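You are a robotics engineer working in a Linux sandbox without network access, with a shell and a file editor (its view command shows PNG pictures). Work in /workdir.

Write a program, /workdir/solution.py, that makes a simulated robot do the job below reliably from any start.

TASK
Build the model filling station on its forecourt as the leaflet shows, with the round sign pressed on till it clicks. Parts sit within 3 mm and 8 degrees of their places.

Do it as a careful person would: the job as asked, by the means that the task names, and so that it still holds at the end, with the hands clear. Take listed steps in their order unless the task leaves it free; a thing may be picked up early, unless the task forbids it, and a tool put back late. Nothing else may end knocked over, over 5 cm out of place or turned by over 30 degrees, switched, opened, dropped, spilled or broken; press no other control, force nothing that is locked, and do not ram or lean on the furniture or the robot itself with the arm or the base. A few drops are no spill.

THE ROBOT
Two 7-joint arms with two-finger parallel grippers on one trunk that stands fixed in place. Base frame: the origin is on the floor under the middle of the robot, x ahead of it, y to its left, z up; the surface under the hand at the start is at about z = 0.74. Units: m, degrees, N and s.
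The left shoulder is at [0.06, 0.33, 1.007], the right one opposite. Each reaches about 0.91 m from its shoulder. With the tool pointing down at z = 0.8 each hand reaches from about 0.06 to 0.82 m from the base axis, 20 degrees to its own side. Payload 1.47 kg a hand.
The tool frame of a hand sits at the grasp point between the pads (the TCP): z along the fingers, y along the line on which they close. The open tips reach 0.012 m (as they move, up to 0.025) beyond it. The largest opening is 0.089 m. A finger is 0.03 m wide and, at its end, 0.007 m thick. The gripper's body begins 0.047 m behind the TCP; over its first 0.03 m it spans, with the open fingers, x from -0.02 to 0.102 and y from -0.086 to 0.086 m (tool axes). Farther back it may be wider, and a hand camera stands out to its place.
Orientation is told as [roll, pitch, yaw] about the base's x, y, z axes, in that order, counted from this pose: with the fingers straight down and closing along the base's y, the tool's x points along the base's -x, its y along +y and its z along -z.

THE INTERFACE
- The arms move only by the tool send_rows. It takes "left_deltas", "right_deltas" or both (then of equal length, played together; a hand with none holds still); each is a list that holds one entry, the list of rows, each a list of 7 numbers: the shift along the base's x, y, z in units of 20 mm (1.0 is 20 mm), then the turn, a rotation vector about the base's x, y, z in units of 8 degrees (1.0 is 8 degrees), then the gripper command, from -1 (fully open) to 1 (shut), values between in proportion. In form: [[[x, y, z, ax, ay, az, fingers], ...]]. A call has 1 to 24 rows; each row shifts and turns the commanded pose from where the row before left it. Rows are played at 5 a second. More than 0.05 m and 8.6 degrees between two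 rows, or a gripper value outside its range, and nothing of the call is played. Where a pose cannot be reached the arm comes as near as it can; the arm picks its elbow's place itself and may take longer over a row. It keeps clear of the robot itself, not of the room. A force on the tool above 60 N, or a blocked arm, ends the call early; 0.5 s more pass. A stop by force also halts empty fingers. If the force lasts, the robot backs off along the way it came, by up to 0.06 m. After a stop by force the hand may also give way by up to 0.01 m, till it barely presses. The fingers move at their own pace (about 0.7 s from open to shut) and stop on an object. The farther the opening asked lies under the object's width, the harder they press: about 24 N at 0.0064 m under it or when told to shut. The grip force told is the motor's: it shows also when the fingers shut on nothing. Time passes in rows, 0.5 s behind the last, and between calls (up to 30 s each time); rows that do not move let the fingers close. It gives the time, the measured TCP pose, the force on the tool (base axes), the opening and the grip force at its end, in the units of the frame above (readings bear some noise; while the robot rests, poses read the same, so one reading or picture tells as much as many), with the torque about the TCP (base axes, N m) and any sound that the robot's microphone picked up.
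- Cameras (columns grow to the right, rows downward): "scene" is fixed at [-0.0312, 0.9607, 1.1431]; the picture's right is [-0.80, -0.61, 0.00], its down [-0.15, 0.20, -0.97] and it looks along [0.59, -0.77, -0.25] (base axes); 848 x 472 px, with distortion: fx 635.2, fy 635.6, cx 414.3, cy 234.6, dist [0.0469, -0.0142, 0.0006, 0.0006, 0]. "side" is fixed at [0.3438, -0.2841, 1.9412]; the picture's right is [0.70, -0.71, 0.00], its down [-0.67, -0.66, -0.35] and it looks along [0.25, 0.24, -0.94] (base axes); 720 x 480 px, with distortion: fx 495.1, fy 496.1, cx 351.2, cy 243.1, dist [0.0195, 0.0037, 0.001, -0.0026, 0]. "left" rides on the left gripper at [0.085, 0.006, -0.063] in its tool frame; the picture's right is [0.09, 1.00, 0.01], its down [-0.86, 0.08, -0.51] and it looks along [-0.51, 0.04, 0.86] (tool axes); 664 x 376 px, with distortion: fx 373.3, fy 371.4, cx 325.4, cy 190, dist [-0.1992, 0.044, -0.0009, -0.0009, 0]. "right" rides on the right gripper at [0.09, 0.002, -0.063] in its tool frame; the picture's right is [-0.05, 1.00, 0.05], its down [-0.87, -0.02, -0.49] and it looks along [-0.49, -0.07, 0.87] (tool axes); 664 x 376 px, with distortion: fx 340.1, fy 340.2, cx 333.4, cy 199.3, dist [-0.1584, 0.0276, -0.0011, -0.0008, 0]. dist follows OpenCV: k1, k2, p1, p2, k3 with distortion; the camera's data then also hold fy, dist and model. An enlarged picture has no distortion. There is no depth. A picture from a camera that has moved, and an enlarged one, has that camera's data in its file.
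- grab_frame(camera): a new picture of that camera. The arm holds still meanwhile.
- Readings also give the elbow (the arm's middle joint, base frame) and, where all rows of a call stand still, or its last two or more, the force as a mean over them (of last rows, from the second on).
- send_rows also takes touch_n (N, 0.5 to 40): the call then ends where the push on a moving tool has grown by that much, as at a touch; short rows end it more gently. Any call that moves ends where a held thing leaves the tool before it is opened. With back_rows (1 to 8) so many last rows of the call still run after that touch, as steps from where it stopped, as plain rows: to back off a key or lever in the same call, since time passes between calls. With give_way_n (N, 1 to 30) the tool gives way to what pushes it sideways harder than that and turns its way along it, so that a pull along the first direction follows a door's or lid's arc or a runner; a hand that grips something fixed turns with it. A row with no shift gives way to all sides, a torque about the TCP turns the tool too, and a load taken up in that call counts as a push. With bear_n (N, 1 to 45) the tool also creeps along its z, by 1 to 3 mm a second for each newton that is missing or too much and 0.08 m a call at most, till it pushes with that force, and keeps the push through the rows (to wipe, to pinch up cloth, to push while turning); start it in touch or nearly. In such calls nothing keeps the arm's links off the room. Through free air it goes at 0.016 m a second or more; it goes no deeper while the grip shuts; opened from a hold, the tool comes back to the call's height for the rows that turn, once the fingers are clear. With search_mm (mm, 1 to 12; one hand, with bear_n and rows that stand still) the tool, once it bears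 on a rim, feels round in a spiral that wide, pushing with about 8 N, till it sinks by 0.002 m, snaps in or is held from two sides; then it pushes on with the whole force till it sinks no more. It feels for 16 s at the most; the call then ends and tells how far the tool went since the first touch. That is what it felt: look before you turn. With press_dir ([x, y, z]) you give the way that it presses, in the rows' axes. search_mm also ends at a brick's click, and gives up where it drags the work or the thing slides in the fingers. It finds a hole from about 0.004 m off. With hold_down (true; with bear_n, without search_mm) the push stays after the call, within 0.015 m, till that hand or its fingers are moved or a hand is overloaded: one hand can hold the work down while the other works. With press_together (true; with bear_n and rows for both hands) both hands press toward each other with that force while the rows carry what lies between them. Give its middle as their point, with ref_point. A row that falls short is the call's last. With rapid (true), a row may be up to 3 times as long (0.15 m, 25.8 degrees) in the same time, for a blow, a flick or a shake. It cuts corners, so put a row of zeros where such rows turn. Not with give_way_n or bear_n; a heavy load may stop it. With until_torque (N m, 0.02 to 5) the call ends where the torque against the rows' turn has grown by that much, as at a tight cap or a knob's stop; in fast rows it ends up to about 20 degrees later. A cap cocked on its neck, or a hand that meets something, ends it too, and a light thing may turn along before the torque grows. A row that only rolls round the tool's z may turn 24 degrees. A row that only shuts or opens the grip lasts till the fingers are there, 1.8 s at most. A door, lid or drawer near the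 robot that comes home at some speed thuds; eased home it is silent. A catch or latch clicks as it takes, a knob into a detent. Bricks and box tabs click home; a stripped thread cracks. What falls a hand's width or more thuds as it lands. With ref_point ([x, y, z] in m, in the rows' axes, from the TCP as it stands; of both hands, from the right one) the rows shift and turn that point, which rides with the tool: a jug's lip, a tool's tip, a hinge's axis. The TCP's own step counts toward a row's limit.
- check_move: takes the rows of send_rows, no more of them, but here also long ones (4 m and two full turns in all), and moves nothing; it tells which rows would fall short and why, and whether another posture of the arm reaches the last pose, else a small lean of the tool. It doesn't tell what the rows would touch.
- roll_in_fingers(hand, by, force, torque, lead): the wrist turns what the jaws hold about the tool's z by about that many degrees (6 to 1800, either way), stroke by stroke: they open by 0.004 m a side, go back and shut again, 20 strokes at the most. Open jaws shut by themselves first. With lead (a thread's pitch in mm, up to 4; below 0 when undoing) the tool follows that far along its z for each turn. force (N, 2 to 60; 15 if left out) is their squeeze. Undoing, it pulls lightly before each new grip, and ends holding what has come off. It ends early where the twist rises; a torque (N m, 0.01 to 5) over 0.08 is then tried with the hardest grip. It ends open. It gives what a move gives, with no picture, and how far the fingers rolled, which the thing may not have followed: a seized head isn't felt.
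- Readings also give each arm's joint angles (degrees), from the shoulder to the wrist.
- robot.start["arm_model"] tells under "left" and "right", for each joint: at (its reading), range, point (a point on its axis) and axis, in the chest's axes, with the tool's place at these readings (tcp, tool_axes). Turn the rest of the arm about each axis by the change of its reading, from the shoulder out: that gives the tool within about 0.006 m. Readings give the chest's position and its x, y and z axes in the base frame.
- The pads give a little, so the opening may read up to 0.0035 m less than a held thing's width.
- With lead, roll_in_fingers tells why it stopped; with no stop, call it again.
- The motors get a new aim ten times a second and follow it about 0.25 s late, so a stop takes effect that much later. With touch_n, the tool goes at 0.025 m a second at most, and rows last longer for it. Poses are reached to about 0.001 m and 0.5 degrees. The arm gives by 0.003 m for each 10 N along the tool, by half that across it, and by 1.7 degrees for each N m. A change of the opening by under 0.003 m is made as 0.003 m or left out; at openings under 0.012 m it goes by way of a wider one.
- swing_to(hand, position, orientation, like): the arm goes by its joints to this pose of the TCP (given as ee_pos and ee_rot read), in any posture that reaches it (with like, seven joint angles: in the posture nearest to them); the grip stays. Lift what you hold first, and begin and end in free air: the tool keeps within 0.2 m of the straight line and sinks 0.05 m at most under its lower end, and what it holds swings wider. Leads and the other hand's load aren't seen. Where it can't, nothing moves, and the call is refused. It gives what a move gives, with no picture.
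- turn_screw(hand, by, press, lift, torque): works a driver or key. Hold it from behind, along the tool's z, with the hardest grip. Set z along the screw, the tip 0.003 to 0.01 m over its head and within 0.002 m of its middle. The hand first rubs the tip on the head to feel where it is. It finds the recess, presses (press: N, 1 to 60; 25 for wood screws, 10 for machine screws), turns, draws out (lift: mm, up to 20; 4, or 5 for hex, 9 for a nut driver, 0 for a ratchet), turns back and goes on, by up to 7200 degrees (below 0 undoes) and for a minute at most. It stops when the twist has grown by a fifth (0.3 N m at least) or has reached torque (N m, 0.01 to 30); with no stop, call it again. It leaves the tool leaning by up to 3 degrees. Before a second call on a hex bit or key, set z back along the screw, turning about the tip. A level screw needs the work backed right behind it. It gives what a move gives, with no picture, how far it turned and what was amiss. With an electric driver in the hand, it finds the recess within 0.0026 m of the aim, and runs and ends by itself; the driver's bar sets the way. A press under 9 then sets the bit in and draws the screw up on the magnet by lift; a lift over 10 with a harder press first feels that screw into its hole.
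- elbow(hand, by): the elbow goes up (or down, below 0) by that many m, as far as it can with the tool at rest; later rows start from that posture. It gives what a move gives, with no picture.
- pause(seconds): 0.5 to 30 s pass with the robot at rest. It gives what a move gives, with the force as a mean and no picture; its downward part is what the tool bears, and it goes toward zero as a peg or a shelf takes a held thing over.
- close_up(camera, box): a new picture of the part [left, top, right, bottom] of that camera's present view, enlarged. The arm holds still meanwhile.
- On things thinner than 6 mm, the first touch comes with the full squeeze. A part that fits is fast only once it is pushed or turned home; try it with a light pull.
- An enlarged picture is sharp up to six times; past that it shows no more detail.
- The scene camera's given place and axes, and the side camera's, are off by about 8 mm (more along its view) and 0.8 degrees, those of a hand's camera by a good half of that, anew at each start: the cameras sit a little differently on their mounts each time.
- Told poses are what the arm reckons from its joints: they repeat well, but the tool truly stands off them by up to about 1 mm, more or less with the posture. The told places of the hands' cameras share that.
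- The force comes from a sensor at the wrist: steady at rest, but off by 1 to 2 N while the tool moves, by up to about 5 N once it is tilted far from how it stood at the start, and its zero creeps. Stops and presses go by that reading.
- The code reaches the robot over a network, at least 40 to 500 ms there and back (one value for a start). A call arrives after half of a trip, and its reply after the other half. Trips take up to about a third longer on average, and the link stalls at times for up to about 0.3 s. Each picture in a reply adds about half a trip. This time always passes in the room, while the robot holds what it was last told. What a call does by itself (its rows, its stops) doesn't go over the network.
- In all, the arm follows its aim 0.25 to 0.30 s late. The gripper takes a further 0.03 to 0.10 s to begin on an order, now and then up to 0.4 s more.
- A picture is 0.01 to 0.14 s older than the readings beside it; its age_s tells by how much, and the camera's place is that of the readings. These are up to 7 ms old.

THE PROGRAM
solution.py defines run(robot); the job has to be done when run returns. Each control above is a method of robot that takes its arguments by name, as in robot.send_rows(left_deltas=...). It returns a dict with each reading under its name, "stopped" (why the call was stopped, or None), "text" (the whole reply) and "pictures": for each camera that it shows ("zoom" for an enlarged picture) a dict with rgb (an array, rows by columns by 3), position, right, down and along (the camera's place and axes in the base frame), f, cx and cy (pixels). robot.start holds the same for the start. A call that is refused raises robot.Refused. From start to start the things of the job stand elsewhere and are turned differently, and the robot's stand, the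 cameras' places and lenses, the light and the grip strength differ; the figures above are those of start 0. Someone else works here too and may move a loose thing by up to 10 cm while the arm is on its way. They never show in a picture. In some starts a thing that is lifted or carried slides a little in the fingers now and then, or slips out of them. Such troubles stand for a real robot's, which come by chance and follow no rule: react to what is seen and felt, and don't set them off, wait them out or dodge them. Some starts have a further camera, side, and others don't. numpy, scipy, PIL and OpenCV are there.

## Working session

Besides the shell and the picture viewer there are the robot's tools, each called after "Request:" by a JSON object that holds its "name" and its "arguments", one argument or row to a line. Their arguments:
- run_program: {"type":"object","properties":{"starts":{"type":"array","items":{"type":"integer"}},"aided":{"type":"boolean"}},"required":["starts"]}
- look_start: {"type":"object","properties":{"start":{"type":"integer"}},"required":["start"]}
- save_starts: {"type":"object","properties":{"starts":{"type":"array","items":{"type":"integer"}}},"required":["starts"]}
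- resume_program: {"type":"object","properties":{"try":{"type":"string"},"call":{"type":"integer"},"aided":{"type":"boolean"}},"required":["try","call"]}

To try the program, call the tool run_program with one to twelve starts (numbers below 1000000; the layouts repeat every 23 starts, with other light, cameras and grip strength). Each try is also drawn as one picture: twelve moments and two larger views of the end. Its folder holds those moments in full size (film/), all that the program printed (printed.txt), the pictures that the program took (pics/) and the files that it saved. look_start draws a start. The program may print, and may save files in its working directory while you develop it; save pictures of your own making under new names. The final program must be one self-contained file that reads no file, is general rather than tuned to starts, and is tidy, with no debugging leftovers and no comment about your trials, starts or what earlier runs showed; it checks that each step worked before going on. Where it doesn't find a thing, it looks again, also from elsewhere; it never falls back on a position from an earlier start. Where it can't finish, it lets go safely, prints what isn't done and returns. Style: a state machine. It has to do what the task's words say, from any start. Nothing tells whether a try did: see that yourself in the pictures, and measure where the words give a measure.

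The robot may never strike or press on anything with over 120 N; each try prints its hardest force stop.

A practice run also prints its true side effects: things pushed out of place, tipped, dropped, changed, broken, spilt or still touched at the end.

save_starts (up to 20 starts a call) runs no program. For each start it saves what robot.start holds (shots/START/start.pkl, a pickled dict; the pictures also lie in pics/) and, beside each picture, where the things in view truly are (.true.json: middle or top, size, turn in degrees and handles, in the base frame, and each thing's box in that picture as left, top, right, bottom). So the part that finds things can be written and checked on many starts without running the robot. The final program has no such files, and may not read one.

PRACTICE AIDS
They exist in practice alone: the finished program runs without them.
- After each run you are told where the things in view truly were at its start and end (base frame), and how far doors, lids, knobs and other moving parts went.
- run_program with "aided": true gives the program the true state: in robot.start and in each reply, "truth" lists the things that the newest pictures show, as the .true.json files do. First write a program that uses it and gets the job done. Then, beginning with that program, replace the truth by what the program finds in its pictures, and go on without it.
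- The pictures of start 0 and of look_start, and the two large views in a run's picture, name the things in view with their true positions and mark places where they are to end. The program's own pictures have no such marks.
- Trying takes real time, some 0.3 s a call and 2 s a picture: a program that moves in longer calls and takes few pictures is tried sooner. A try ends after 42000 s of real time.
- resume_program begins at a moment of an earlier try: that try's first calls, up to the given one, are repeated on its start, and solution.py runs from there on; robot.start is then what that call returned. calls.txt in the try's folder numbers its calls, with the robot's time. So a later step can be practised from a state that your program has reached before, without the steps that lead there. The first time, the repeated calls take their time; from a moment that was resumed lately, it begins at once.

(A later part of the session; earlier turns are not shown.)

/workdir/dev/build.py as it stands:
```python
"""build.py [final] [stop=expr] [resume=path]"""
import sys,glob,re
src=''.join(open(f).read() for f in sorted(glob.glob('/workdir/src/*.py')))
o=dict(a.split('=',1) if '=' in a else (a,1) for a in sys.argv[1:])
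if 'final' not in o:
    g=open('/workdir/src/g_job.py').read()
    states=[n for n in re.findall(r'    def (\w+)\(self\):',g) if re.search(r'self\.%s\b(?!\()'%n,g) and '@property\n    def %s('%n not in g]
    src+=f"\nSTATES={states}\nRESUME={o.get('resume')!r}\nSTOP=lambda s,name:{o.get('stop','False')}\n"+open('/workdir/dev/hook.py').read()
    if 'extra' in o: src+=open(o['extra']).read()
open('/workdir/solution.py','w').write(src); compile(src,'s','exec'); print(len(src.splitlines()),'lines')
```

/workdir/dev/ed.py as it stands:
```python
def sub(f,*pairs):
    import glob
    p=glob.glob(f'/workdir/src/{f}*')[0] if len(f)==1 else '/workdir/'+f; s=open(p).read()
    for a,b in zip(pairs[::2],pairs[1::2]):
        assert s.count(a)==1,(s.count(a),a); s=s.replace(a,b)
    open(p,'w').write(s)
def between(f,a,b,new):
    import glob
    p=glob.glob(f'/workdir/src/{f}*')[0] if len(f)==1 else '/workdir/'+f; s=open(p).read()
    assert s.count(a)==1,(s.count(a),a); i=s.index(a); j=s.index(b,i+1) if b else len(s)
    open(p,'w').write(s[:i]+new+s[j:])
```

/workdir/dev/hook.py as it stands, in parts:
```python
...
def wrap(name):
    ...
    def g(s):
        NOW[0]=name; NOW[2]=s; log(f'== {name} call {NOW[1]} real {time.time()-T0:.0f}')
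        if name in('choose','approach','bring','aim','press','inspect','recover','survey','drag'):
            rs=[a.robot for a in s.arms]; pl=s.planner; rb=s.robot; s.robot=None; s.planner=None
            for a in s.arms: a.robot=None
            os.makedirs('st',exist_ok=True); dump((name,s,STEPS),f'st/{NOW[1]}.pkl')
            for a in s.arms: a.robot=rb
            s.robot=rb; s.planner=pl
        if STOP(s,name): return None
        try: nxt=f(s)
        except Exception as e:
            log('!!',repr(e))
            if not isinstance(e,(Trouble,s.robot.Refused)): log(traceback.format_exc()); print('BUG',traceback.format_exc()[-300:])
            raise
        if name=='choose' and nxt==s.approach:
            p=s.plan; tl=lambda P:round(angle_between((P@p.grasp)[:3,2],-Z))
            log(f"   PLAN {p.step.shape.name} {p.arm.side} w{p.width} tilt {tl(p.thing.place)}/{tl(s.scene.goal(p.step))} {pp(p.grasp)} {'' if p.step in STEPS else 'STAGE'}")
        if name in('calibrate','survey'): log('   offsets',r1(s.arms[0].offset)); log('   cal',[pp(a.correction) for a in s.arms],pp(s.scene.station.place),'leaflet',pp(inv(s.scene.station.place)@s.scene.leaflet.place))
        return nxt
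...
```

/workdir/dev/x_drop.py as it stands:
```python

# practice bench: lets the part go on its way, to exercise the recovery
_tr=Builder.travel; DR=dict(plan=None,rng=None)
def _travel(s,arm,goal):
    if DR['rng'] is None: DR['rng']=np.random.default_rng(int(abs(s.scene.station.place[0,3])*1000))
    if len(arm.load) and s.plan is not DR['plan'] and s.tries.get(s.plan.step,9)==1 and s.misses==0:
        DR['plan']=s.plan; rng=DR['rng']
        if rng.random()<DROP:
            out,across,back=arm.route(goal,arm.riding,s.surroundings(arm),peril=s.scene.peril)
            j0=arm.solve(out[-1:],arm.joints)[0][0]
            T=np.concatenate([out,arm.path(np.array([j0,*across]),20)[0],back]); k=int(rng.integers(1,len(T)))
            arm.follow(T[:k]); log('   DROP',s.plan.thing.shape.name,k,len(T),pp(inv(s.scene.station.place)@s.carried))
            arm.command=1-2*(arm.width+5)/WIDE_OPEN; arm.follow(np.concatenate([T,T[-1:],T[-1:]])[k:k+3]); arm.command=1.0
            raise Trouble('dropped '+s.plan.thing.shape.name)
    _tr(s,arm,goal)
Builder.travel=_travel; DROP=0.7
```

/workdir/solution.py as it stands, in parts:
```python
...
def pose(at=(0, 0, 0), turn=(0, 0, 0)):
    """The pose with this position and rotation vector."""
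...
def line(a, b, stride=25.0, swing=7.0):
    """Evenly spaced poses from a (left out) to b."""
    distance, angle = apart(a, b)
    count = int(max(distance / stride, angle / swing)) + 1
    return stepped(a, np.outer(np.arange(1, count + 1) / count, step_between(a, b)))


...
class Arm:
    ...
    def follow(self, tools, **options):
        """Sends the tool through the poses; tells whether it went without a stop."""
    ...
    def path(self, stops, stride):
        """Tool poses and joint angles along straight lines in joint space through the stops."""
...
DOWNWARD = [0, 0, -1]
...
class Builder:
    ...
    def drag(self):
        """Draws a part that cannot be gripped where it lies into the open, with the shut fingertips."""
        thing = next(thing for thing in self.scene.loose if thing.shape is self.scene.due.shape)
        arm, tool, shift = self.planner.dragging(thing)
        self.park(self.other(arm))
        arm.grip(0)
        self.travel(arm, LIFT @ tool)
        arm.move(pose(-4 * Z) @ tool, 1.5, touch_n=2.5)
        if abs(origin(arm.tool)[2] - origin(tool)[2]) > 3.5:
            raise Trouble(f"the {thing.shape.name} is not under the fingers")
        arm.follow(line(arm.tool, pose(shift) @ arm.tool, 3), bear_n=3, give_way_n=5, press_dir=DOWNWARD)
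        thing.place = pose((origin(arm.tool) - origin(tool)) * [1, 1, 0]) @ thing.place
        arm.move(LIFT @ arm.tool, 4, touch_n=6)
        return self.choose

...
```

Request:
{"name": "resume_program", "arguments": {
  "try": "046_start1024",
  "call": 390,
  "aided": true
}}

```text
start 1024: the program ran to its end; ended at 898 s after 97 calls; force stops 0; side effects: none; picture: runs/047_start1024/film.png
truly, at the start (base frame, m): shop front middle [0.671, 0.289, 0.784], turned 92.0 degrees; long shop wall middle [0.776, 0.292, 0.784], turned 92.0 degrees; short shop wall middle [0.698, 0.332, 0.784], turned -179.0 degrees; short shop wall middle [0.702, 0.257, 0.784], turned 179.0 degrees; shop roof middle [0.553, 0.25, 0.756], turned 16.0 degrees; red fuel pump middle [0.706, -0.226, 0.776], turned 102.0 degrees; green fuel pump middle [0.68, -0.196, 0.776], turned -35.0 degrees; canopy column middle [0.773, -0.202, 0.797], turned -177.0 degrees; canopy column middle [0.772, -0.255, 0.797], turned 105.0 degrees; station canopy middle [0.525, -0.249, 0.752], turned -169.0 degrees; sign pole middle [0.786, -0.29, 0.796], turned 92.0 degrees; model taxi middle [0.347, 0.292, 0.755], turned 93.0 degrees; round sign middle [0.7, -0.308, 0.753], turned 90.0 degrees; plaster forecourt middle [0.63, 0.025, 0.756], turned -88.0 degrees; blue project board middle [0.66, 0.026, 0.748], turned -88.0 degrees
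truly, at the end (base frame, m): shop front middle [0.669, -0.055, 0.79], turned -88.0 degrees; long shop wall middle [0.713, -0.054, 0.79], turned 92.0 degrees; short shop wall middle [0.694, -0.106, 0.79], turned -88.0 degrees; short shop wall middle [0.69, -0.004, 0.79], turned -88.0 degrees; shop roof middle [0.692, -0.055, 0.834], turned 92.0 degrees; red fuel pump middle [0.616, 0.085, 0.788], turned -88.0 degrees; green fuel pump middle [0.617, 0.044, 0.788], turned 92.0 degrees; canopy column middle [0.773, -0.202, 0.797], turned -177.0 degrees; canopy column middle [0.772, -0.255, 0.797], turned 105.0 degrees; station canopy middle [0.525, -0.249, 0.752], turned -169.0 degrees; sign pole middle [0.786, -0.29, 0.796], turned 92.0 degrees; model taxi middle [0.347, 0.292, 0.755], turned 93.0 degrees; round sign middle [0.7, -0.308, 0.753], turned 90.0 degrees; plaster forecourt middle [0.63, 0.025, 0.756], turned -88.0 degrees; blue project board middle [0.66, 0.026, 0.748], turned -88.0 degrees; club t-shirt middle [0.926, 0.069, 0.775], its own corners (two of the hem, then the upper outer ends) [[0.923, -0.012, 0.74], [0.902, 0.067, 0.74], [1.022, 0.091, 0.741], [0.861, 0.007, 0.743]], the middle of its top edge [0.974, 0.164, 0.74], 17% lying open
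Not done: column, column, canopy, pole, sign, taxi, click of the sign
goals shop fr 669,-55,790; long wa 713,-54,790; short w 689,-4,790; short w 693,-106,790; roof 691,-55,833; red pum 616,85,788; green p 618,45,788; column 615,125,802; column 619,5,802; canopy 617,65,854; pole 572,-95,800; taxi 563,63,778; sign 572,-95,870; F [630.5, 25.4, 762.2]
robot 897 s real 1037 s calls 487 pics 17 MB 229
```

```bash
cd /workdir && (sed -n '/== drag/,/== choose/p' runs/047_start1024/log.txt; grep -E "^(==|!!)|PLAN|review|     green pump" runs/047_start1024/log.txt) | cut -c1-150 | head -50; python3 dev/build.py "stop=s.setbacks>24 or max(s.tries.values())>7" extra=dev/x_drop.py
```

```text
== drag call 397 real 760
   #398 t725.0 swing_to r 0  dj 2 dp 0.6 w 9.9  
   #399 t727.5 swing_to r 0  dj 1 dp 0.2 w 9.9  
   #400 t728.7 send_rows l 1  off [330.3, 428.8, 1150.1] F [0.6, -0.3, -0.3] w 0.0  
   #401 t731.2 swing_to l 0  dj 6 dp 0.4 w 0.0  
   #402 t733.4 swing_to l 0  dj 2 dp 0.5 w 0.0  
   #403 t735.9 send_rows l 4 {'touch_n': 6} off [637.8, -34.3, 822.9] F [0.4, -0.4, 0.1] w 0.0  
   #404 t740.0 send_rows l 18 {'touch_n': 2.5} off [638.1, -34.0, 800.5] F [0.3, -0.4, 0.3] w 0.0 stopped in row 17 (left hand): the force on the tool
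   #405 t744.8 send_rows l 20 {'bear_n': 3, 'give_way_n': 5} off [595.5, -76.2, 800.6] F [0.4, 0.8, 2.9] w 0.0  
   #406 t746.8 send_rows l 6 {'touch_n': 6} off [595.7, -75.7, 821.8] F [0.4, -0.4, 0.1] w 0.0  
== choose call 406 real 802
== choose call 390 real 742
   review 2s missing [] 
     green pump 0.54 [629.0, -55.7, 768.2] [88.7, 1.4, 157.2]
== drag call 397 real 760
== choose call 406 real 802
   review 7s missing [] 
     green pump 0.54 [606.4, -81.7, 769.0] [89.4, -0.5, 156.4]
   PLAN green pump right w20.0 tilt 41/40 [-0.0, 26.2, 0.4] [0.0, -50.0, 90.0] STAGE
== approach call 415 real 835
== take call 420 real 856
== bring call 424 real 868
== aim call 431 real 893
== lower call 435 real 904
== seat call 440 real 919
== let_go call 441 real 922
== choose call 443 real 928
   review 2s missing [] 
     green pump 0.58 [635.7, -212.5, 753.1] [90.0, 0.8, 31.7]
   PLAN green pump right w20.0 tilt 10/80 [0.0, -26.5, 33.5] [180.0, -80.0, 90.0] 
== approach call 453 real 951
== take call 456 real 959
== bring call 462 real 971
== aim call 469 real 992
== lean_in call 473 real 1001
== seat call 482 real 1026
== let_go call 483 real 1029
== check call 485 real 1035
== choose call 487 real 1037
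2331 lines
```

Request:
{"name": "run_program", "arguments": {
  "starts": [1027,1028,1029,1030,1031],
  "aided": true
}}

```text
start 1027: the program ran to its end; ended at 14 s after 7 calls; force stops 0; side effects: none; picture: runs/048_start1027/film.png
truly, at the start (base frame, m): shop front middle [0.78, 0.294, 0.791], turned -91.0 degrees; long shop wall middle [0.675, 0.296, 0.791], turned -91.0 degrees; short shop wall middle [0.748, 0.317, 0.791], turned -169.0 degrees; short shop wall middle [0.709, 0.261, 0.791], turned 179.0 degrees; shop roof middle [0.542, 0.361, 0.763], turned -110.0 degrees; red fuel pump middle [0.645, -0.193, 0.783], turned -143.0 degrees; green fuel pump middle [0.665, -0.213, 0.783], turned 46.0 degrees; canopy column middle [0.759, -0.178, 0.804], turned -95.0 degrees; canopy column middle [0.75, -0.209, 0.804], turned 92.0 degrees; station canopy middle [0.464, -0.243, 0.758], turned -159.0 degrees; sign pole middle [0.773, -0.282, 0.803], turned 94.0 degrees; model taxi middle [0.461, 0.242, 0.766], turned 177.0 degrees; round sign middle [0.684, -0.291, 0.76], turned 113.0 degrees
truly, at the end (base frame, m): shop front middle [0.78, 0.294, 0.791], turned -91.0 degrees; long shop wall middle [0.675, 0.296, 0.791], turned -91.0 degrees; short shop wall middle [0.748, 0.317, 0.791], turned -169.0 degrees; short shop wall middle [0.709, 0.261, 0.791], turned 179.0 degrees; shop roof middle [0.542, 0.361, 0.763], turned -110.0 degrees; red fuel pump middle [0.645, -0.193, 0.783], turned -143.0 degrees; green fuel pump middle [0.665, -0.213, 0.783], turned 46.0 degrees; canopy column middle [0.759, -0.178, 0.804], turned -95.0 degrees; canopy column middle [0.75, -0.209, 0.804], turned 92.0 degrees; station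 canopy middle [0.464, -0.243, 0.758], turned -159.0 degrees; sign pole middle [0.773, -0.282, 0.803], turned 94.0 degrees; model taxi middle [0.461, 0.242, 0.766], turned 177.0 degrees; round sign middle [0.684, -0.291, 0.76], turned 113.0 degrees
                                  ^^^^^^^^^^^^^^^
AttributeError: 'NoneType' object has no attribute 'station'

orient: 'NoneType' object has no attribute 'station'
BUG ^^^^^^^^^^^
  File "solution.py", line 2320, in _travel
    if DR['rng'] is None: DR['rng']=np.random.default_rng(int(abs(s.scene.station.place[0,3])*1000))
                                                                  ^^^^^^^^^^^^^^^
AttributeError: 'NoneType' object has no attribute 'station'

orient: 'NoneType' object has no attribute 'station'
BUG ^^^^^^^^^^^
  File "solution.py", line 2320, in _travel
    if DR['rng'] is None: DR['rng']=np.random.default_rng(int(abs(s.scene.station.place[0,3])*1000))
                                                                  ^^^^^^^^^^^^^^^
AttributeError: 'NoneType' object has no attribute 'station'

orient: 'NoneType' object has no attribute 'station'
BUG ^^^^^^^^^^^
  File "solution.py", line 2320, in _travel
    if DR['rng'] is None: DR['rng']=np.random.default_rng(int(abs(s.scene.station.place[0,3])*1000))
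                                                                  ^^^^^^^^^^^^^^^
AttributeError: 'NoneType' object has no attribute 'station'

orient: 'NoneType' object has no attribute 'station'
BUG ^^^^^^^^^^^
  File "solution.py", line 2320, in _travel
    if DR['rng'] is None: DR['rng']=np.random.default_rng(int(abs(s.scene.station.place[0,3])*1000))
                                                                  ^^^^^^^^^^^^^^^
AttributeError: 'NoneType' object has no attribute 'station'

orient: 'NoneType' object has no attribute 'station'
BUG ^^^^^^^^^^^
  File "solution.py", line 2320, in _travel
    if DR['rng'] is None: DR['rng']=np.random.default_rng(int(abs(s.scene.station.place[0,3])*1000))
                                                                  ^^^^^^^^^^^^^^^
AttributeError: 'NoneType' object has no attribute 'station'

orient: 'NoneType' object has no attribute 'station'
BUG ^^^^^^^^^^^
  File "solution.py", line 2320, in _travel
    if DR['rng'] is None: DR['rng']=np.random.default_rng(int(abs(s.scene.station.place[0,3])*1000))
                                                                  ^^^^^^^^^^^^^^^
AttributeError: 'NoneType' object has no attribute 'station'

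orient: 'NoneType' object has no attribute 'station'
Not done: short wall, short wall, long wall, shop front, roof, red pump, green pump, column, column, canopy, pole, sign, taxi, click of the sign
robot 14 s real 12 s calls 7 pics 0 MB 93

start 1028: the program ran to its end; ended at 11 s after 6 calls; force stops 0; side effects: none; picture: runs/048_start1028/film.png
truly, at the start (base frame, m): shop front middle [0.675, 0.275, 0.793], turned 88.0 degrees; long shop wall middle [0.78, 0.273, 0.793], turned 89.0 degrees; short shop wall middle [0.728, 0.314, 0.793], turned 178.0 degrees; short shop wall middle [0.705, 0.245, 0.793], turned -8.0 degrees; shop roof middle [0.406, 0.297, 0.756], turned -107.0 degrees; red fuel pump middle [0.661, -0.218, 0.784], turned -1.0 degrees; green fuel pump middle [0.657, -0.274, 0.784], turned 61.0 degrees; canopy column middle [0.755, -0.179, 0.805], turned -100.0 degrees; canopy column middle [0.761, -0.254, 0.805], turned 92.0 degrees; station canopy middle [0.496, -0.299, 0.761], turned -71.0 degrees; sign pole middle [0.742, -0.315, 0.805], turned 98.0 degrees; model taxi middle [0.537, 0.314, 0.771], turned 82.0 degrees; round sign middle [0.621, -0.322, 0.761], turned -120.0 degrees
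truly, at the end (base frame, m): shop front middle [0.675, 0.275, 0.793], turned 88.0 degrees; long shop wall middle [0.78, 0.273, 0.793], turned 89.0 degrees; short shop wall middle [0.728, 0.314, 0.793], turned 178.0 degrees; short shop wall middle [0.705, 0.245, 0.793], turned -8.0 degrees; shop roof middle [0.406, 0.297, 0.756], turned -107.0 degrees; red fuel pump middle [0.661, -0.218, 0.784], turned -1.0 degrees; green fuel pump middle [0.657, -0.274, 0.784], turned 61.0 degrees; canopy column middle [0.755, -0.179, 0.805], turned -100.0 degrees; canopy column middle [0.761, -0.254, 0.805], turned 92.0 degrees; station canopy middle [0.496, -0.299, 0.761], turned -71.0 degrees; sign pole middle [0.742, -0.315, 0.805], turned 98.0 degrees; model taxi middle [0.537, 0.314, 0.771], turned 82.0 degrees; round sign middle [0.621, -0.322, 0.761], turned -120.0 degrees
                                   ^^^^^^^^^^^^^^^
AttributeError: 'NoneType' object has no attribute 'station'

orient: 'NoneType' object has no attribute 'station'
BUG ^^^^^^^^^^^
  File "solution.py", line 2320, in _travel
    if DR['rng'] is None: DR['rng']=np.random.default_rng(int(abs(s.scene.station.place[0,3])*1000))
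                                                                  ^^^^^^^^^^^^^^^
AttributeError: 'NoneType' object has no attribute 'station'

orient: 'NoneType' object has no attribute 'station'
BUG ^^^^^^^^^^^
  File "solution.py", line 2320, in _travel
    if DR['rng'] is None: DR['rng']=np.random.default_rng(int(abs(s.scene.station.place[0,3])*1000))
                                                                  ^^^^^^^^^^^^^^^
AttributeError: 'NoneType' object has no attribute 'station'

orient: 'NoneType' object has no attribute 'station'
BUG ^^^^^^^^^^^
  File "solution.py", line 2320, in _travel
    if DR['rng'] is None: DR['rng']=np.random.default_rng(int(abs(s.scene.station.place[0,3])*1000))
                                                                  ^^^^^^^^^^^^^^^
AttributeError: 'NoneType' object has no attribute 'station'

orient: 'NoneType' object has no attribute 'station'
BUG ^^^^^^^^^^^
  File "solution.py", line 2320, in _travel
    if DR['rng'] is None: DR['rng']=np.random.default_rng(int(abs(s.scene.station.place[0,3])*1000))
                                                                  ^^^^^^^^^^^^^^^
AttributeError: 'NoneType' object has no attribute 'station'

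orient: 'NoneType' object has no attribute 'station'
BUG ^^^^^^^^^^^
  File "solution.py", line 2320, in _travel
    if DR['rng'] is None: DR['rng']=np.random.default_rng(int(abs(s.scene.station.place[0,3])*1000))
                                                                  ^^^^^^^^^^^^^^^
AttributeError: 'NoneType' object has no attribute 'station'

orient: 'NoneType' object has no attribute 'station'
BUG ^^^^^^^^^^^
  File "solution.py", line 2320, in _travel
    if DR['rng'] is None: DR['rng']=np.random.default_rng(int(abs(s.scene.station.place[0,3])*1000))
                                                                  ^^^^^^^^^^^^^^^
AttributeError: 'NoneType' object has no attribute 'station'

orient: 'NoneType' object has no attribute 'station'
Not done: short wall, short wall, long wall, shop front, roof, red pump, green pump, column, column, canopy, pole, sign, taxi, click of the sign
robot 11 s real 9 s calls 6 pics 0 MB 93

start 1029: the program ran to its end; ended at 15 s after 7 calls; force stops 0; side effects: none; picture: runs/048_start1029/film.png
truly, at the start (base frame, m): shop front middle [0.77, 0.29, 0.793], turned -91.0 degrees; long shop wall middle [0.665, 0.291, 0.793], turned -91.0 degrees; short shop wall middle [0.718, 0.331, 0.793], turned 179.0 degrees; short shop wall middle [0.717, 0.251, 0.793], turned 179.0 degrees; shop roof middle [0.537, 0.367, 0.764], turned -13.0 degrees; red fuel pump middle [0.652, -0.172, 0.784], turned -160.0 degrees; green fuel pump middle [0.651, -0.262, 0.784], turned 78.0 degrees; canopy column middle [0.733, -0.176, 0.805], turned -26.0 degrees; canopy column middle [0.755, -0.237, 0.805], turned 89.0 degrees; station canopy middle [0.502, -0.221, 0.761], turned 92.0 degrees; sign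 pole middle [0.771, -0.276, 0.805], turned 99.0 degrees; model taxi middle [0.432, 0.244, 0.764], turned 170.0 degrees; round sign middle [0.709, -0.218, 0.761], turned -140.0 degrees
truly, at the end (base frame, m): shop front middle [0.77, 0.29, 0.793], turned -91.0 degrees; long shop wall middle [0.665, 0.291, 0.793], turned -91.0 degrees; short shop wall middle [0.718, 0.331, 0.793], turned 179.0 degrees; short shop wall middle [0.717, 0.251, 0.793], turned 179.0 degrees; shop roof middle [0.537, 0.367, 0.764], turned -13.0 degrees; red fuel pump middle [0.652, -0.172, 0.784], turned -160.0 degrees; green fuel pump middle [0.651, -0.262, 0.784], turned 78.0 degrees; canopy column middle [0.733, -0.176, 0.805], turned -26.0 degrees; canopy column middle [0.755, -0.237, 0.805], turned 89.0 degrees; station canopy middle [0.502, -0.221, 0.761], turned 92.0 degrees; sign pole middle [0.771, -0.276, 0.805], turned 99.0 degrees; model taxi middle [0.432, 0.244, 0.764], turned 170.0 degrees; round sign middle [0.709, -0.218, 0.761], turned -140.0 degrees
                                  ^^^^^^^^^^^^^^^
AttributeError: 'NoneType' object has no attribute 'station'

orient: 'NoneType' object has no attribute 'station'
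BUG ^^^^^^^^^^^
  File "solution.py", line 2320, in _travel
    if DR['rng'] is None: DR['rng']=np.random.default_rng(int(abs(s.scene.station.place[0,3])*1000))
                                                                  ^^^^^^^^^^^^^^^
AttributeError: 'NoneType' object has no attribute 'station'

orient: 'NoneType' object has no attribute 'station'
BUG ^^^^^^^^^^^
  File "solution.py", line 2320, in _travel
    if DR['rng'] is None: DR['rng']=np.random.default_rng(int(abs(s.scene.station.place[0,3])*1000))
                                                                  ^^^^^^^^^^^^^^^
AttributeError: 'NoneType' object has no attribute 'station'

orient: 'NoneType' object has no attribute 'station'
BUG ^^^^^^^^^^^
  File "solution.py", line 2320, in _travel
    if DR['rng'] is None: DR['rng']=np.random.default_rng(int(abs(s.scene.station.place[0,3])*1000))
                                                                  ^^^^^^^^^^^^^^^
AttributeError: 'NoneType' object has no attribute 'station'

orient: 'NoneType' object has no attribute 'station'
BUG ^^^^^^^^^^^
  File "solution.py", line 2320, in _travel
    if DR['rng'] is None: DR['rng']=np.random.default_rng(int(abs(s.scene.station.place[0,3])*1000))
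                                                                  ^^^^^^^^^^^^^^^
AttributeError: 'NoneType' object has no attribute 'station'

orient: 'NoneType' object has no attribute 'station'
BUG ^^^^^^^^^^^
  File "solution.py", line 2320, in _travel
    if DR['rng'] is None: DR['rng']=np.random.default_rng(int(abs(s.scene.station.place[0,3])*1000))
                                                                  ^^^^^^^^^^^^^^^
AttributeError: 'NoneType' object has no attribute 'station'

orient: 'NoneType' object has no attribute 'station'
BUG ^^^^^^^^^^^
  File "solution.py", line 2320, in _travel
    if DR['rng'] is None: DR['rng']=np.random.default_rng(int(abs(s.scene.station.place[0,3])*1000))
                                                                  ^^^^^^^^^^^^^^^
AttributeError: 'NoneType' object has no attribute 'station'

orient: 'NoneType' object has no attribute 'station'
Not done: short wall, short wall, long wall, shop front, roof, red pump, green pump, column, column, canopy, pole, sign, taxi, click of the sign
robot 15 s real 13 s calls 7 pics 0 MB 93

start 1030: the program ran to its end; ended at 11 s after 6 calls; force stops 0; side effects: none; picture: runs/048_start1030/film.png
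truly, at the start (base frame, m): shop front middle [0.49, -0.228, 0.793], turned -99.0 degrees; long shop wall middle [0.594, -0.243, 0.793], turned -99.0 degrees; short shop wall middle [0.556, -0.261, 0.793], turned -6.0 degrees; short shop wall middle [0.533, -0.173, 0.793], turned 150.0 degrees; shop roof middle [0.684, -0.234, 0.765], turned 29.0 degrees; red fuel pump middle [0.684, 0.273, 0.785], turned -103.0 degrees; green fuel pump middle [0.68, 0.229, 0.785], turned -81.0 degrees; canopy column middle [0.584, 0.213, 0.806], turned 174.0 degrees; canopy column middle [0.578, 0.292, 0.806], turned -99.0 degrees; station canopy middle [0.814, 0.337, 0.761], turned -176.0 degrees; sign pole middle [0.61, 0.357, 0.805], turned -91.0 degrees; model taxi middle [0.856, -0.265, 0.764], turned 109.0 degrees; round sign middle [0.624, 0.313, 0.762], turned 48.0 degrees; club t-shirt middle [0.383, 0.019, 0.784], its own corners (two of the hem, then the upper outer ends) [[0.401, 0.099, 0.749], [0.407, 0.016, 0.749], [0.285, 0.015, 0.75], [0.459, 0.068, 0.752]], the middle of its top edge [0.319, -0.065, 0.749], 17% lying open; model filling station leaflet middle [0.454, 0.412, 0.88], turned 81.0 degrees
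truly, at the end (base frame, m): shop front middle [0.49, -0.228, 0.793], turned -99.0 degrees; long shop wall middle [0.594, -0.243, 0.793], turned -99.0 degrees; short shop wall middle [0.556, -0.261, 0.793], turned -6.0 degrees; short shop wall middle [0.533, -0.173, 0.793], turned 150.0 degrees; shop roof middle [0.684, -0.234, 0.765], turned 29.0 degrees; red fuel pump middle [0.684, 0.273, 0.785], turned -103.0 degrees; green fuel pump middle [0.68, 0.229, 0.785], turned -81.0 degrees; canopy column middle [0.584, 0.213, 0.806], turned 174.0 degrees; canopy column middle [0.578, 0.292, 0.806], turned -99.0 degrees; station canopy middle [0.814, 0.337, 0.761], turned -176.0 degrees; sign pole middle [0.61, 0.357, 0.805], turned -91.0 degrees; model taxi middle [0.856, -0.265, 0.764], turned 109.0 degrees; round sign middle [0.624, 0.313, 0.762], turned 48.0 degrees; model filling station leaflet middle [0.454, 0.412, 0.88], turned 81.0 degrees
                                  ^^^^^^^^^^^^^^^
AttributeError: 'NoneType' object has no attribute 'station'

orient: 'NoneType' object has no attribute 'station'
BUG ^^^^^^^^^^^
  File "solution.py", line 2320, in _travel
    if DR['rng'] is None: DR['rng']=np.random.default_rng(int(abs(s.scene.station.place[0,3])*1000))
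                                                                  ^^^^^^^^^^^^^^^
AttributeError: 'NoneType' object has no attribute 'station'

orient: 'NoneType' object has no attribute 'station'
BUG ^^^^^^^^^^^
  File "solution.py", line 2320, in _travel
    if DR['rng'] is None: DR['rng']=np.random.default_rng(int(abs(s.scene.station.place[0,3])*1000))
                                                                  ^^^^^^^^^^^^^^^
AttributeError: 'NoneType' object has no attribute 'station'

orient: 'NoneType' object has no attribute 'station'
BUG ^^^^^^^^^^^
  File "solution.py", line 2320, in _travel
    if DR['rng'] is None: DR['rng']=np.random.default_rng(int(abs(s.scene.station.place[0,3])*1000))
                                                                  ^^^^^^^^^^^^^^^
AttributeError: 'NoneType' object has no attribute 'station'

orient: 'NoneType' object has no attribute 'station'
BUG ^^^^^^^^^^^
  File "solution.py", line 2320, in _travel
    if DR['rng'] is None: DR['rng']=np.random.default_rng(int(abs(s.scene.station.place[0,3])*1000))
                                                                  ^^^^^^^^^^^^^^^
AttributeError: 'NoneType' object has no attribute 'station'

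orient: 'NoneType' object has no attribute 'station'
BUG ^^^^^^^^^^^
  File "solution.py", line 2320, in _travel
    if DR['rng'] is None: DR['rng']=np.random.default_rng(int(abs(s.scene.station.place[0,3])*1000))
                                                                  ^^^^^^^^^^^^^^^
AttributeError: 'NoneType' object has no attribute 'station'

orient: 'NoneType' object has no attribute 'station'
BUG ^^^^^^^^^^^
  File "solution.py", line 2320, in _travel
    if DR['rng'] is None: DR['rng']=np.random.default_rng(int(abs(s.scene.station.place[0,3])*1000))
                                                                  ^^^^^^^^^^^^^^^
AttributeError: 'NoneType' object has no attribute 'station'

orient: 'NoneType' object has no attribute 'station'
Not done: short wall, short wall, long wall, shop front, roof, red pump, green pump, column, column, canopy, pole, sign, taxi, click of the sign
robot 11 s real 10 s calls 6 pics 0 MB 93

start 1031: the program ran to its end; ended at 14 s after 6 calls; force stops 0; side effects: none; picture: runs/048_start1031/film.png
truly, at the start (base frame, m): shop front middle [0.646, -0.296, 0.779], turned -96.0 degrees; long shop wall middle [0.511, -0.258, 0.779], turned -98.0 degrees; short shop wall middle [0.574, -0.311, 0.779], turned -6.0 degrees; short shop wall middle [0.584, -0.232, 0.779], turned -7.0 degrees; shop roof middle [0.72, -0.258, 0.751], turned -108.0 degrees; red fuel pump middle [0.693, 0.164, 0.771], turned -30.0 degrees; green fuel pump middle [0.689, 0.256, 0.771], turned 139.0 degrees; canopy column middle [0.591, 0.226, 0.792], turned 164.0 degrees; canopy column middle [0.619, 0.266, 0.792], turned 111.0 degrees; station canopy middle [0.824, 0.246, 0.747], turned -41.0 degrees; sign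 pole middle [0.604, 0.312, 0.791], turned -97.0 degrees; model taxi middle [0.919, -0.254, 0.75], turned -136.0 degrees; round sign middle [0.636, 0.222, 0.748], turned 149.0 degrees; model filling station leaflet middle [0.469, 0.373, 0.866], turned 83.0 degrees; club t-shirt middle [0.412, -0.022, 0.77], its own corners (two of the hem, then the upper outer ends) [[0.427, 0.058, 0.735], [0.436, -0.024, 0.735], [0.314, -0.029, 0.737], [0.486, 0.029, 0.738]], the middle of its top edge [0.35, -0.108, 0.735], 17% lying open; blue project board middle [0.681, -0.019, 0.743], turned 83.0 degrees
truly, at the end (base frame, m): shop front middle [0.646, -0.296, 0.779], turned -96.0 degrees; long shop wall middle [0.511, -0.258, 0.779], turned -98.0 degrees; short shop wall middle [0.574, -0.311, 0.779], turned -6.0 degrees; short shop wall middle [0.584, -0.232, 0.779], turned -7.0 degrees; shop roof middle [0.72, -0.258, 0.751], turned -108.0 degrees; red fuel pump middle [0.693, 0.164, 0.771], turned -30.0 degrees; green fuel pump middle [0.689, 0.256, 0.771], turned 139.0 degrees; canopy column middle [0.591, 0.226, 0.792], turned 164.0 degrees; canopy column middle [0.619, 0.266, 0.792], turned 111.0 degrees; station canopy middle [0.824, 0.246, 0.747], turned -41.0 degrees; sign pole middle [0.604, 0.312, 0.791], turned -97.0 degrees; model taxi middle [0.919, -0.254, 0.75], turned -136.0 degrees; round sign middle [0.636, 0.222, 0.748], turned 149.0 degrees; model filling station leaflet middle [0.469, 0.373, 0.866], turned 83.0 degrees
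                                  ^^^^^^^^^^^^^^^
AttributeError: 'NoneType' object has no attribute 'station'

orient: 'NoneType' object has no attribute 'station'
BUG ^^^^^^^^^^^
  File "solution.py", line 2320, in _travel
    if DR['rng'] is None: DR['rng']=np.random.default_rng(int(abs(s.scene.station.place[0,3])*1000))
                                                                  ^^^^^^^^^^^^^^^
AttributeError: 'NoneType' object has no attribute 'station'

orient: 'NoneType' object has no attribute 'station'
BUG ^^^^^^^^^^^
  File "solution.py", line 2320, in _travel
    if DR['rng'] is None: DR['rng']=np.random.default_rng(int(abs(s.scene.station.place[0,3])*1000))
                                                                  ^^^^^^^^^^^^^^^
AttributeError: 'NoneType' object has no attribute 'station'

orient: 'NoneType' object has no attribute 'station'
BUG ^^^^^^^^^^^
  File "solution.py", line 2320, in _travel
    if DR['rng'] is None: DR['rng']=np.random.default_rng(int(abs(s.scene.station.place[0,3])*1000))
                                                                  ^^^^^^^^^^^^^^^
AttributeError: 'NoneType' object has no attribute 'station'

orient: 'NoneType' object has no attribute 'station'
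BUG ^^^^^^^^^^^
  File "solution.py", line 2320, in _travel
    if DR['rng'] is None: DR['rng']=np.random.default_rng(int(abs(s.scene.station.place[0,3])*1000))
                                                                  ^^^^^^^^^^^^^^^
AttributeError: 'NoneType' object has no attribute 'station'

orient: 'NoneType' object has no attribute 'station'
BUG ^^^^^^^^^^^
  File "solution.py", line 2320, in _travel
    if DR['rng'] is None: DR['rng']=np.random.default_rng(int(abs(s.scene.station.place[0,3])*1000))
                                                                  ^^^^^^^^^^^^^^^
AttributeError: 'NoneType' object has no attribute 'station'

orient: 'NoneType' object has no attribute 'station'
BUG ^^^^^^^^^^^
  File "solution.py", line 2320, in _travel
    if DR['rng'] is None: DR['rng']=np.random.default_rng(int(abs(s.scene.station.place[0,3])*1000))
                                                                  ^^^^^^^^^^^^^^^
AttributeError: 'NoneType' object has no attribute 'station'

orient: 'NoneType' object has no attribute 'station'
Not done: short wall, short wall, long wall, shop front, roof, red pump, green pump, column, column, canopy, pole, sign, taxi, click of the sign
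robot 13 s real 12 s calls 6 pics 0 MB 93
```

```bash
cd /workdir && cat > tmp/ed3.py <<'E'
import sys; sys.path.insert(0,'/workdir/dev')
from ed import *
sub('dev/x_drop.py',"if DR['rng'] is None: DR","if DR['rng'] is None and len(arm.load): DR")
sub('dev/hook.py',"print('BUG',traceback.format_exc()[-300:])","print('BUG',traceback.format_exc()[-200:]); return None")
sub('g','''        arm.follow(line(arm.tool, pose(shift) @ arm.tool, 3), bear_n=3, give_way_n=5, press_dir=DOWNWARD)
''','''        arm.follow([*5 * [arm.tool], *line(arm.tool, pose(shift) @ arm.tool, 4)], bear_n=3, give_way_n=5, press_dir=DOWNWARD)
''')
E
python3 tmp/ed3.py; rm -rf runs/048_*; python3 dev/build.py "stop=s.setbacks>24 or max(s.tries.values())>7" extra=dev/x_drop.py; python3 -m pyflakes solution.py 2>/dev/null | grep -v redefin | head
```

```text
2331 lines
```

Request:
{"name": "run_program", "arguments": {
  "starts": [1027,1028,1029,1030,1031],
  "aided": true
}}

```text
start 1027: the program ran to its end; ended at 1146 s after 506 calls; force stops 0; side effects: none; picture: runs/049_start1027/film.png
truly, at the start (base frame, m): shop front middle [0.78, 0.294, 0.791], turned -91.0 degrees; long shop wall middle [0.675, 0.296, 0.791], turned -91.0 degrees; short shop wall middle [0.748, 0.317, 0.791], turned -169.0 degrees; short shop wall middle [0.709, 0.261, 0.791], turned 179.0 degrees; shop roof middle [0.542, 0.361, 0.763], turned -110.0 degrees; red fuel pump middle [0.645, -0.193, 0.783], turned -143.0 degrees; green fuel pump middle [0.665, -0.213, 0.783], turned 46.0 degrees; canopy column middle [0.759, -0.178, 0.804], turned -95.0 degrees; canopy column middle [0.75, -0.209, 0.804], turned 92.0 degrees; station canopy middle [0.464, -0.243, 0.758], turned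 -159.0 degrees; sign pole middle [0.773, -0.282, 0.803], turned 94.0 degrees; model taxi middle [0.461, 0.242, 0.766], turned 177.0 degrees; round sign middle [0.684, -0.291, 0.76], turned 113.0 degrees
truly, at the end (base frame, m): shop front middle [0.596, 0.296, 0.791], turned -91.0 degrees; long shop wall middle [0.714, 0.219, 0.77], turned -134.0 degrees; short shop wall middle [0.677, 0.003, 0.797], turned -91.0 degrees; short shop wall middle [0.674, -0.099, 0.797], turned -91.0 degrees; shop roof middle [0.542, 0.361, 0.763], turned -110.0 degrees; red fuel pump middle [0.645, -0.193, 0.783], turned -143.0 degrees; green fuel pump middle [0.665, -0.213, 0.783], turned 46.0 degrees; canopy column middle [0.759, -0.178, 0.804], turned -95.0 degrees; canopy column middle [0.75, -0.209, 0.804], turned 92.0 degrees; station canopy middle [0.464, -0.243, 0.758], turned -159.0 degrees; sign pole middle [0.773, -0.282, 0.803], turned 94.0 degrees; model taxi middle [0.461, 0.242, 0.766], turned 177.0 degrees; round sign middle [0.684, -0.291, 0.76], turned 113.0 degrees; plaster forecourt middle [0.619, 0.035, 0.763], turned -91.0 degrees; blue project board middle [0.649, 0.035, 0.755], turned -91.0 degrees
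bring: dropped short wall
bring: dropped long wall
bring: stopped (left hand): the held thing left the tool; the commanded pose is now the measured one
drag: there is no way to get at the long wall
choose: the long wall is not to be seen
drag: there is no way to get at the long wall
Not done: long wall, shop front, roof, red pump, green pump, column, column, canopy, pole, sign, taxi, click of the sign
goals shop fr 654,-47,797; long wa 698,-48,797; short w 677,4,797; short w 675,-98,797; roof 676,-47,841; red pum 609,96,795; green p 608,56,795; column 610,136,810; column 607,16,810; canopy 608,76,861; pole 555,-81,807; taxi 554,77,785; sign 555,-81,877; F [619.6, 35.9, 769.4]
robot 1145 s real 1931 s calls 506 pics 146 MB 730

start 1028: the program ran to its end; ended at 2314 s after 1223 calls; force stops 0; side effects: none; picture: runs/049_start1028/film.png
truly, at the start (base frame, m): shop front middle [0.675, 0.275, 0.793], turned 88.0 degrees; long shop wall middle [0.78, 0.273, 0.793], turned 89.0 degrees; short shop wall middle [0.728, 0.314, 0.793], turned 178.0 degrees; short shop wall middle [0.705, 0.245, 0.793], turned -8.0 degrees; shop roof middle [0.406, 0.297, 0.756], turned -107.0 degrees; red fuel pump middle [0.661, -0.218, 0.784], turned -1.0 degrees; green fuel pump middle [0.657, -0.274, 0.784], turned 61.0 degrees; canopy column middle [0.755, -0.179, 0.805], turned -100.0 degrees; canopy column middle [0.761, -0.254, 0.805], turned 92.0 degrees; station canopy middle [0.496, -0.299, 0.761], turned -71.0 degrees; sign pole middle [0.742, -0.315, 0.805], turned 98.0 degrees; model taxi middle [0.537, 0.314, 0.771], turned 82.0 degrees; round sign middle [0.621, -0.322, 0.761], turned -120.0 degrees
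truly, at the end (base frame, m): shop front middle [0.655, -0.069, 0.799], turned -91.0 degrees; long shop wall middle [0.699, -0.07, 0.799], turned 89.0 degrees; short shop wall middle [0.677, -0.12, 0.799], turned -91.0 degrees; short shop wall middle [0.679, -0.018, 0.799], turned -92.0 degrees; shop roof middle [0.678, -0.069, 0.842], turned -91.0 degrees; red fuel pump middle [0.609, 0.074, 0.796], turned 89.0 degrees; green fuel pump middle [0.609, 0.034, 0.796], turned 89.0 degrees; canopy column middle [0.608, -0.006, 0.811], turned 179.0 degrees; canopy column middle [0.61, 0.114, 0.811], turned 179.0 degrees; station canopy middle [0.609, 0.054, 0.863], turned -91.0 degrees; sign pole middle [0.556, -0.103, 0.809], turned -91.0 degrees; model taxi middle [0.555, 0.055, 0.785], turned -91.0 degrees; round sign middle [0.556, -0.103, 0.879], turned 89.0 degrees
bring: dropped short wall
bring: stopped in row 4 (left hand): the force on the tool changed by as much as was asked; the commanded pose now lies on the row's line, as far along as the tool got
aim: there is no place to set the short wall down
aim: there is no place to set the short wall down
retry: there is no place to set the short wall down
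retry: there is no place to set the short wall down
retry: there is no place to set the short wall down
choose: the short wall is not to be seen
bring: dropped long wall
bring: dropped shop front
bring: dropped roof
bring: dropped red pump
bring: dropped green pump
bring: dropped column
bring: dropped column
bring: dropped pole
bring: dropped taxi
The filling station is built.
goals shop fr 655,-70,799; long wa 699,-70,799; short w 678,-19,799; short w 676,-121,799; roof 677,-70,843; red pum 610,73,797; green p 609,33,797; column 611,113,812; column 608,-7,812; canopy 609,53,863; pole 556,-104,809; taxi 555,55,787; sign 556,-104,879; F [620.6, 13.1, 771.4]
robot 2314 s real 3543 s calls 1223 pics 283 MB 709

start 1029: the program ran to its end; ended at 2929 s after 1318 calls; force stops 0; side effects: none; picture: runs/049_start1029/film.png
truly, at the start (base frame, m): shop front middle [0.77, 0.29, 0.793], turned -91.0 degrees; long shop wall middle [0.665, 0.291, 0.793], turned -91.0 degrees; short shop wall middle [0.718, 0.331, 0.793], turned 179.0 degrees; short shop wall middle [0.717, 0.251, 0.793], turned 179.0 degrees; shop roof middle [0.537, 0.367, 0.764], turned -13.0 degrees; red fuel pump middle [0.652, -0.172, 0.784], turned -160.0 degrees; green fuel pump middle [0.651, -0.262, 0.784], turned 78.0 degrees; canopy column middle [0.733, -0.176, 0.805], turned -26.0 degrees; canopy column middle [0.755, -0.237, 0.805], turned 89.0 degrees; station canopy middle [0.502, -0.221, 0.761], turned 92.0 degrees; sign pole middle [0.771, -0.276, 0.805], turned 99.0 degrees; model taxi middle [0.432, 0.244, 0.764], turned 170.0 degrees; round sign middle [0.709, -0.218, 0.761], turned -140.0 degrees
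truly, at the end (base frame, m): shop front middle [0.648, -0.053, 0.799], turned -91.0 degrees; long shop wall middle [0.692, -0.054, 0.799], turned 89.0 degrees; short shop wall middle [0.67, -0.104, 0.799], turned 89.0 degrees; short shop wall middle [0.671, -0.002, 0.799], turned 89.0 degrees; shop roof middle [0.67, -0.054, 0.842], turned 89.0 degrees; red fuel pump middle [0.601, 0.089, 0.796], turned 89.0 degrees; green fuel pump middle [0.601, 0.049, 0.796], turned -91.0 degrees; canopy column middle [0.602, 0.13, 0.811], turned -1.0 degrees; canopy column middle [0.6, 0.01, 0.811], turned -91.0 degrees; station canopy middle [0.601, 0.07, 0.868], turned -90.0 degrees; sign pole middle [0.771, -0.276, 0.805], turned 99.0 degrees; model taxi middle [0.432, 0.244, 0.764], turned 170.0 degrees; round sign middle [0.709, -0.218, 0.761], turned -140.0 degrees; plaster forecourt middle [0.613, 0.03, 0.765], turned -91.0 degrees
bring: dropped short wall
bring: dropped long wall
bring: dropped red pump
aim: the red pump is not to be seen in the hand
bring: stopped in row 4 (right hand): the held thing left the tool; the commanded pose is now the measured one
bring: dropped green pump
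bring: dropped column
bring: dropped canopy
retry: there is no place to set the canopy down
retry: there is no place to set the canopy down
retry: there is no place to set the canopy down
drag: there is no way to get at the canopy
Not done: canopy, pole, sign, taxi, click of the sign
goals shop fr 648,-53,799; long wa 692,-54,799; short w 670,-3,799; short w 669,-105,799; roof 670,-54,842; red pum 601,89,796; green p 601,49,796; column 602,129,811; column 600,9,811; canopy 601,69,863; pole 549,-88,808; taxi 547,70,786; sign 549,-88,879; F [612.5, 29.1, 770.6]
robot 2928 s real 4002 s calls 1318 pics 277 MB 721

start 1030: the program ran to its end; ended at 1051 s after 578 calls; force stops 0; side effects: none; picture: runs/049_start1030/film.png
truly, at the start (base frame, m): shop front middle [0.49, -0.228, 0.793], turned -99.0 degrees; long shop wall middle [0.594, -0.243, 0.793], turned -99.0 degrees; short shop wall middle [0.556, -0.261, 0.793], turned -6.0 degrees; short shop wall middle [0.533, -0.173, 0.793], turned 150.0 degrees; shop roof middle [0.684, -0.234, 0.765], turned 29.0 degrees; red fuel pump middle [0.684, 0.273, 0.785], turned -103.0 degrees; green fuel pump middle [0.68, 0.229, 0.785], turned -81.0 degrees; canopy column middle [0.584, 0.213, 0.806], turned 174.0 degrees; canopy column middle [0.578, 0.292, 0.806], turned -99.0 degrees; station canopy middle [0.814, 0.337, 0.761], turned -176.0 degrees; sign pole middle [0.61, 0.357, 0.805], turned -91.0 degrees; model taxi middle [0.856, -0.265, 0.764], turned 109.0 degrees; round sign middle [0.624, 0.313, 0.762], turned 48.0 degrees; club t-shirt middle [0.383, 0.019, 0.784], its own corners (two of the hem, then the upper outer ends) [[0.401, 0.099, 0.749], [0.407, 0.016, 0.749],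 [0.285, 0.015, 0.75], [0.459, 0.068, 0.752]], the middle of its top edge [0.319, -0.065, 0.749], 17% lying open; model filling station leaflet middle [0.454, 0.412, 0.88], turned 81.0 degrees
truly, at the end (base frame, m): shop front middle [0.49, -0.227, 0.793], turned -99.0 degrees; long shop wall middle [0.594, -0.242, 0.793], turned -99.0 degrees; short shop wall middle [0.513, -0.108, 0.793], turned -9.0 degrees; short shop wall middle [0.618, 0.027, 0.775], turned -116.0 degrees; shop roof middle [0.684, -0.233, 0.765], turned 29.0 degrees; red fuel pump middle [0.684, 0.274, 0.785], turned -103.0 degrees; green fuel pump middle [0.68, 0.23, 0.785], turned -81.0 degrees; canopy column middle [0.584, 0.214, 0.806], turned 174.0 degrees; canopy column middle [0.578, 0.293, 0.806], turned -99.0 degrees; station canopy middle [0.814, 0.338, 0.761], turned -176.0 degrees; sign pole middle [0.61, 0.358, 0.805], turned -91.0 degrees; model taxi middle [0.856, -0.265, 0.764], turned 109.0 degrees; round sign middle [0.624, 0.313, 0.762], turned 48.0 degrees; club t-shirt middle [0.383, 0.019, 0.784], its own corners (two of the hem, then the upper outer ends) [[0.401, 0.099, 0.749], [0.407, 0.016, 0.749], [0.285, 0.015, 0.75], [0.459, 0.068, 0.752]], the middle of its top edge [0.319, -0.065, 0.749], 17% lying open; blue project board middle [0.653, 0.014, 0.757], turned 81.0 degrees; plaster forecourt middle [0.682, 0.011, 0.765], turned 81.0 degrees
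bring: dropped short wall
Not done: short wall, short wall, long wall, shop front, roof, red pump, green pump, column, column, canopy, pole, sign, taxi, click of the sign
goals shop fr 659,98,799; long wa 616,104,799; short w 629,51,799; short w 645,151,799; roof 637,101,842; red pum 685,-50,796; green p 691,-11,796; column 678,-90,811; column 697,29,811; canopy 688,-30,863; pole 761,118,809; taxi 741,-39,787; sign 761,118,879; F [681.9, 10.9, 770.9]
robot 1050 s real 1859 s calls 578 pics 114 MB 705

start 1031: the program ran to its end; ended at 1692 s after 768 calls; force stops 0; side effects: none; picture: runs/049_start1031/film.png
truly, at the start (base frame, m): shop front middle [0.646, -0.296, 0.779], turned -96.0 degrees; long shop wall middle [0.511, -0.258, 0.779], turned -98.0 degrees; short shop wall middle [0.574, -0.311, 0.779], turned -6.0 degrees; short shop wall middle [0.584, -0.232, 0.779], turned -7.0 degrees; shop roof middle [0.72, -0.258, 0.751], turned -108.0 degrees; red fuel pump middle [0.693, 0.164, 0.771], turned -30.0 degrees; green fuel pump middle [0.689, 0.256, 0.771], turned 139.0 degrees; canopy column middle [0.591, 0.226, 0.792], turned 164.0 degrees; canopy column middle [0.619, 0.266, 0.792], turned 111.0 degrees; station canopy middle [0.824, 0.246, 0.747], turned -41.0 degrees; sign pole middle [0.604, 0.312, 0.791], turned -97.0 degrees; model taxi middle [0.919, -0.254, 0.75], turned -136.0 degrees; round sign middle [0.636, 0.222, 0.748], turned 149.0 degrees; model filling station leaflet middle [0.469, 0.373, 0.866], turned 83.0 degrees; club t-shirt middle [0.412, -0.022, 0.77], its own corners (two of the hem, then the upper outer ends) [[0.427, 0.058, 0.735], [0.436, -0.024, 0.735], [0.314, -0.029, 0.737], [0.486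, 0.029, 0.738]], the middle of its top edge [0.35, -0.108, 0.735], 17% lying open; blue project board middle [0.681, -0.019, 0.743], turned 83.0 degrees
truly, at the end (base frame, m): shop front middle [0.684, 0.063, 0.785], turned 84.0 degrees; long shop wall middle [0.641, 0.068, 0.785], turned -97.0 degrees; short shop wall middle [0.657, 0.014, 0.785], turned 83.0 degrees; short shop wall middle [0.668, 0.116, 0.785], turned 83.0 degrees; shop roof middle [0.662, 0.066, 0.829], turned 83.0 degrees; red fuel pump middle [0.716, -0.084, 0.783], turned -97.0 degrees; green fuel pump middle [0.696, 0.302, 0.748], turned -126.0 degrees; canopy column middle [0.591, 0.226, 0.792], turned 164.0 degrees; canopy column middle [0.619, 0.266, 0.792], turned 111.0 degrees; station canopy middle [0.824, 0.246, 0.747], turned -41.0 degrees; sign pole middle [0.604, 0.312, 0.791], turned -97.0 degrees; model taxi middle [0.919, -0.254, 0.75], turned -136.0 degrees; round sign middle [0.636, 0.222, 0.748], turned 149.0 degrees; model filling station leaflet middle [0.469, 0.373, 0.866], turned 83.0 degrees; blue project board middle [0.681, -0.019, 0.743], turned 83.0 degrees; plaster forecourt middle [0.711, -0.023, 0.751], turned 83.0 degrees
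bring: dropped short wall
bring: dropped long wall
bring: dropped roof
aim: there is no place to set the roof down
aim: there is no place to set the roof down
aim: there is no place to set the roof down
retry: there is no place to set the roof down
retry: there is no place to set the roof down
retry: there is no place to set the roof down
bring: dropped green pump
Not done: green pump, column, column, canopy, pole, sign, taxi, click of the sign
goals shop fr 684,63,785; long wa 641,68,785; short w 657,15,785; short w 668,116,785; roof 662,66,828; red pum 716,-84,783; green p 720,-44,783; column 711,-123,797; column 725,-4,797; canopy 718,-64,849; pole 786,88,795; taxi 772,-70,773; sign 786,88,865; F [710.6, -22.5, 757.2]
robot 1692 s real 2464 s calls 768 pics 180 MB 707
```

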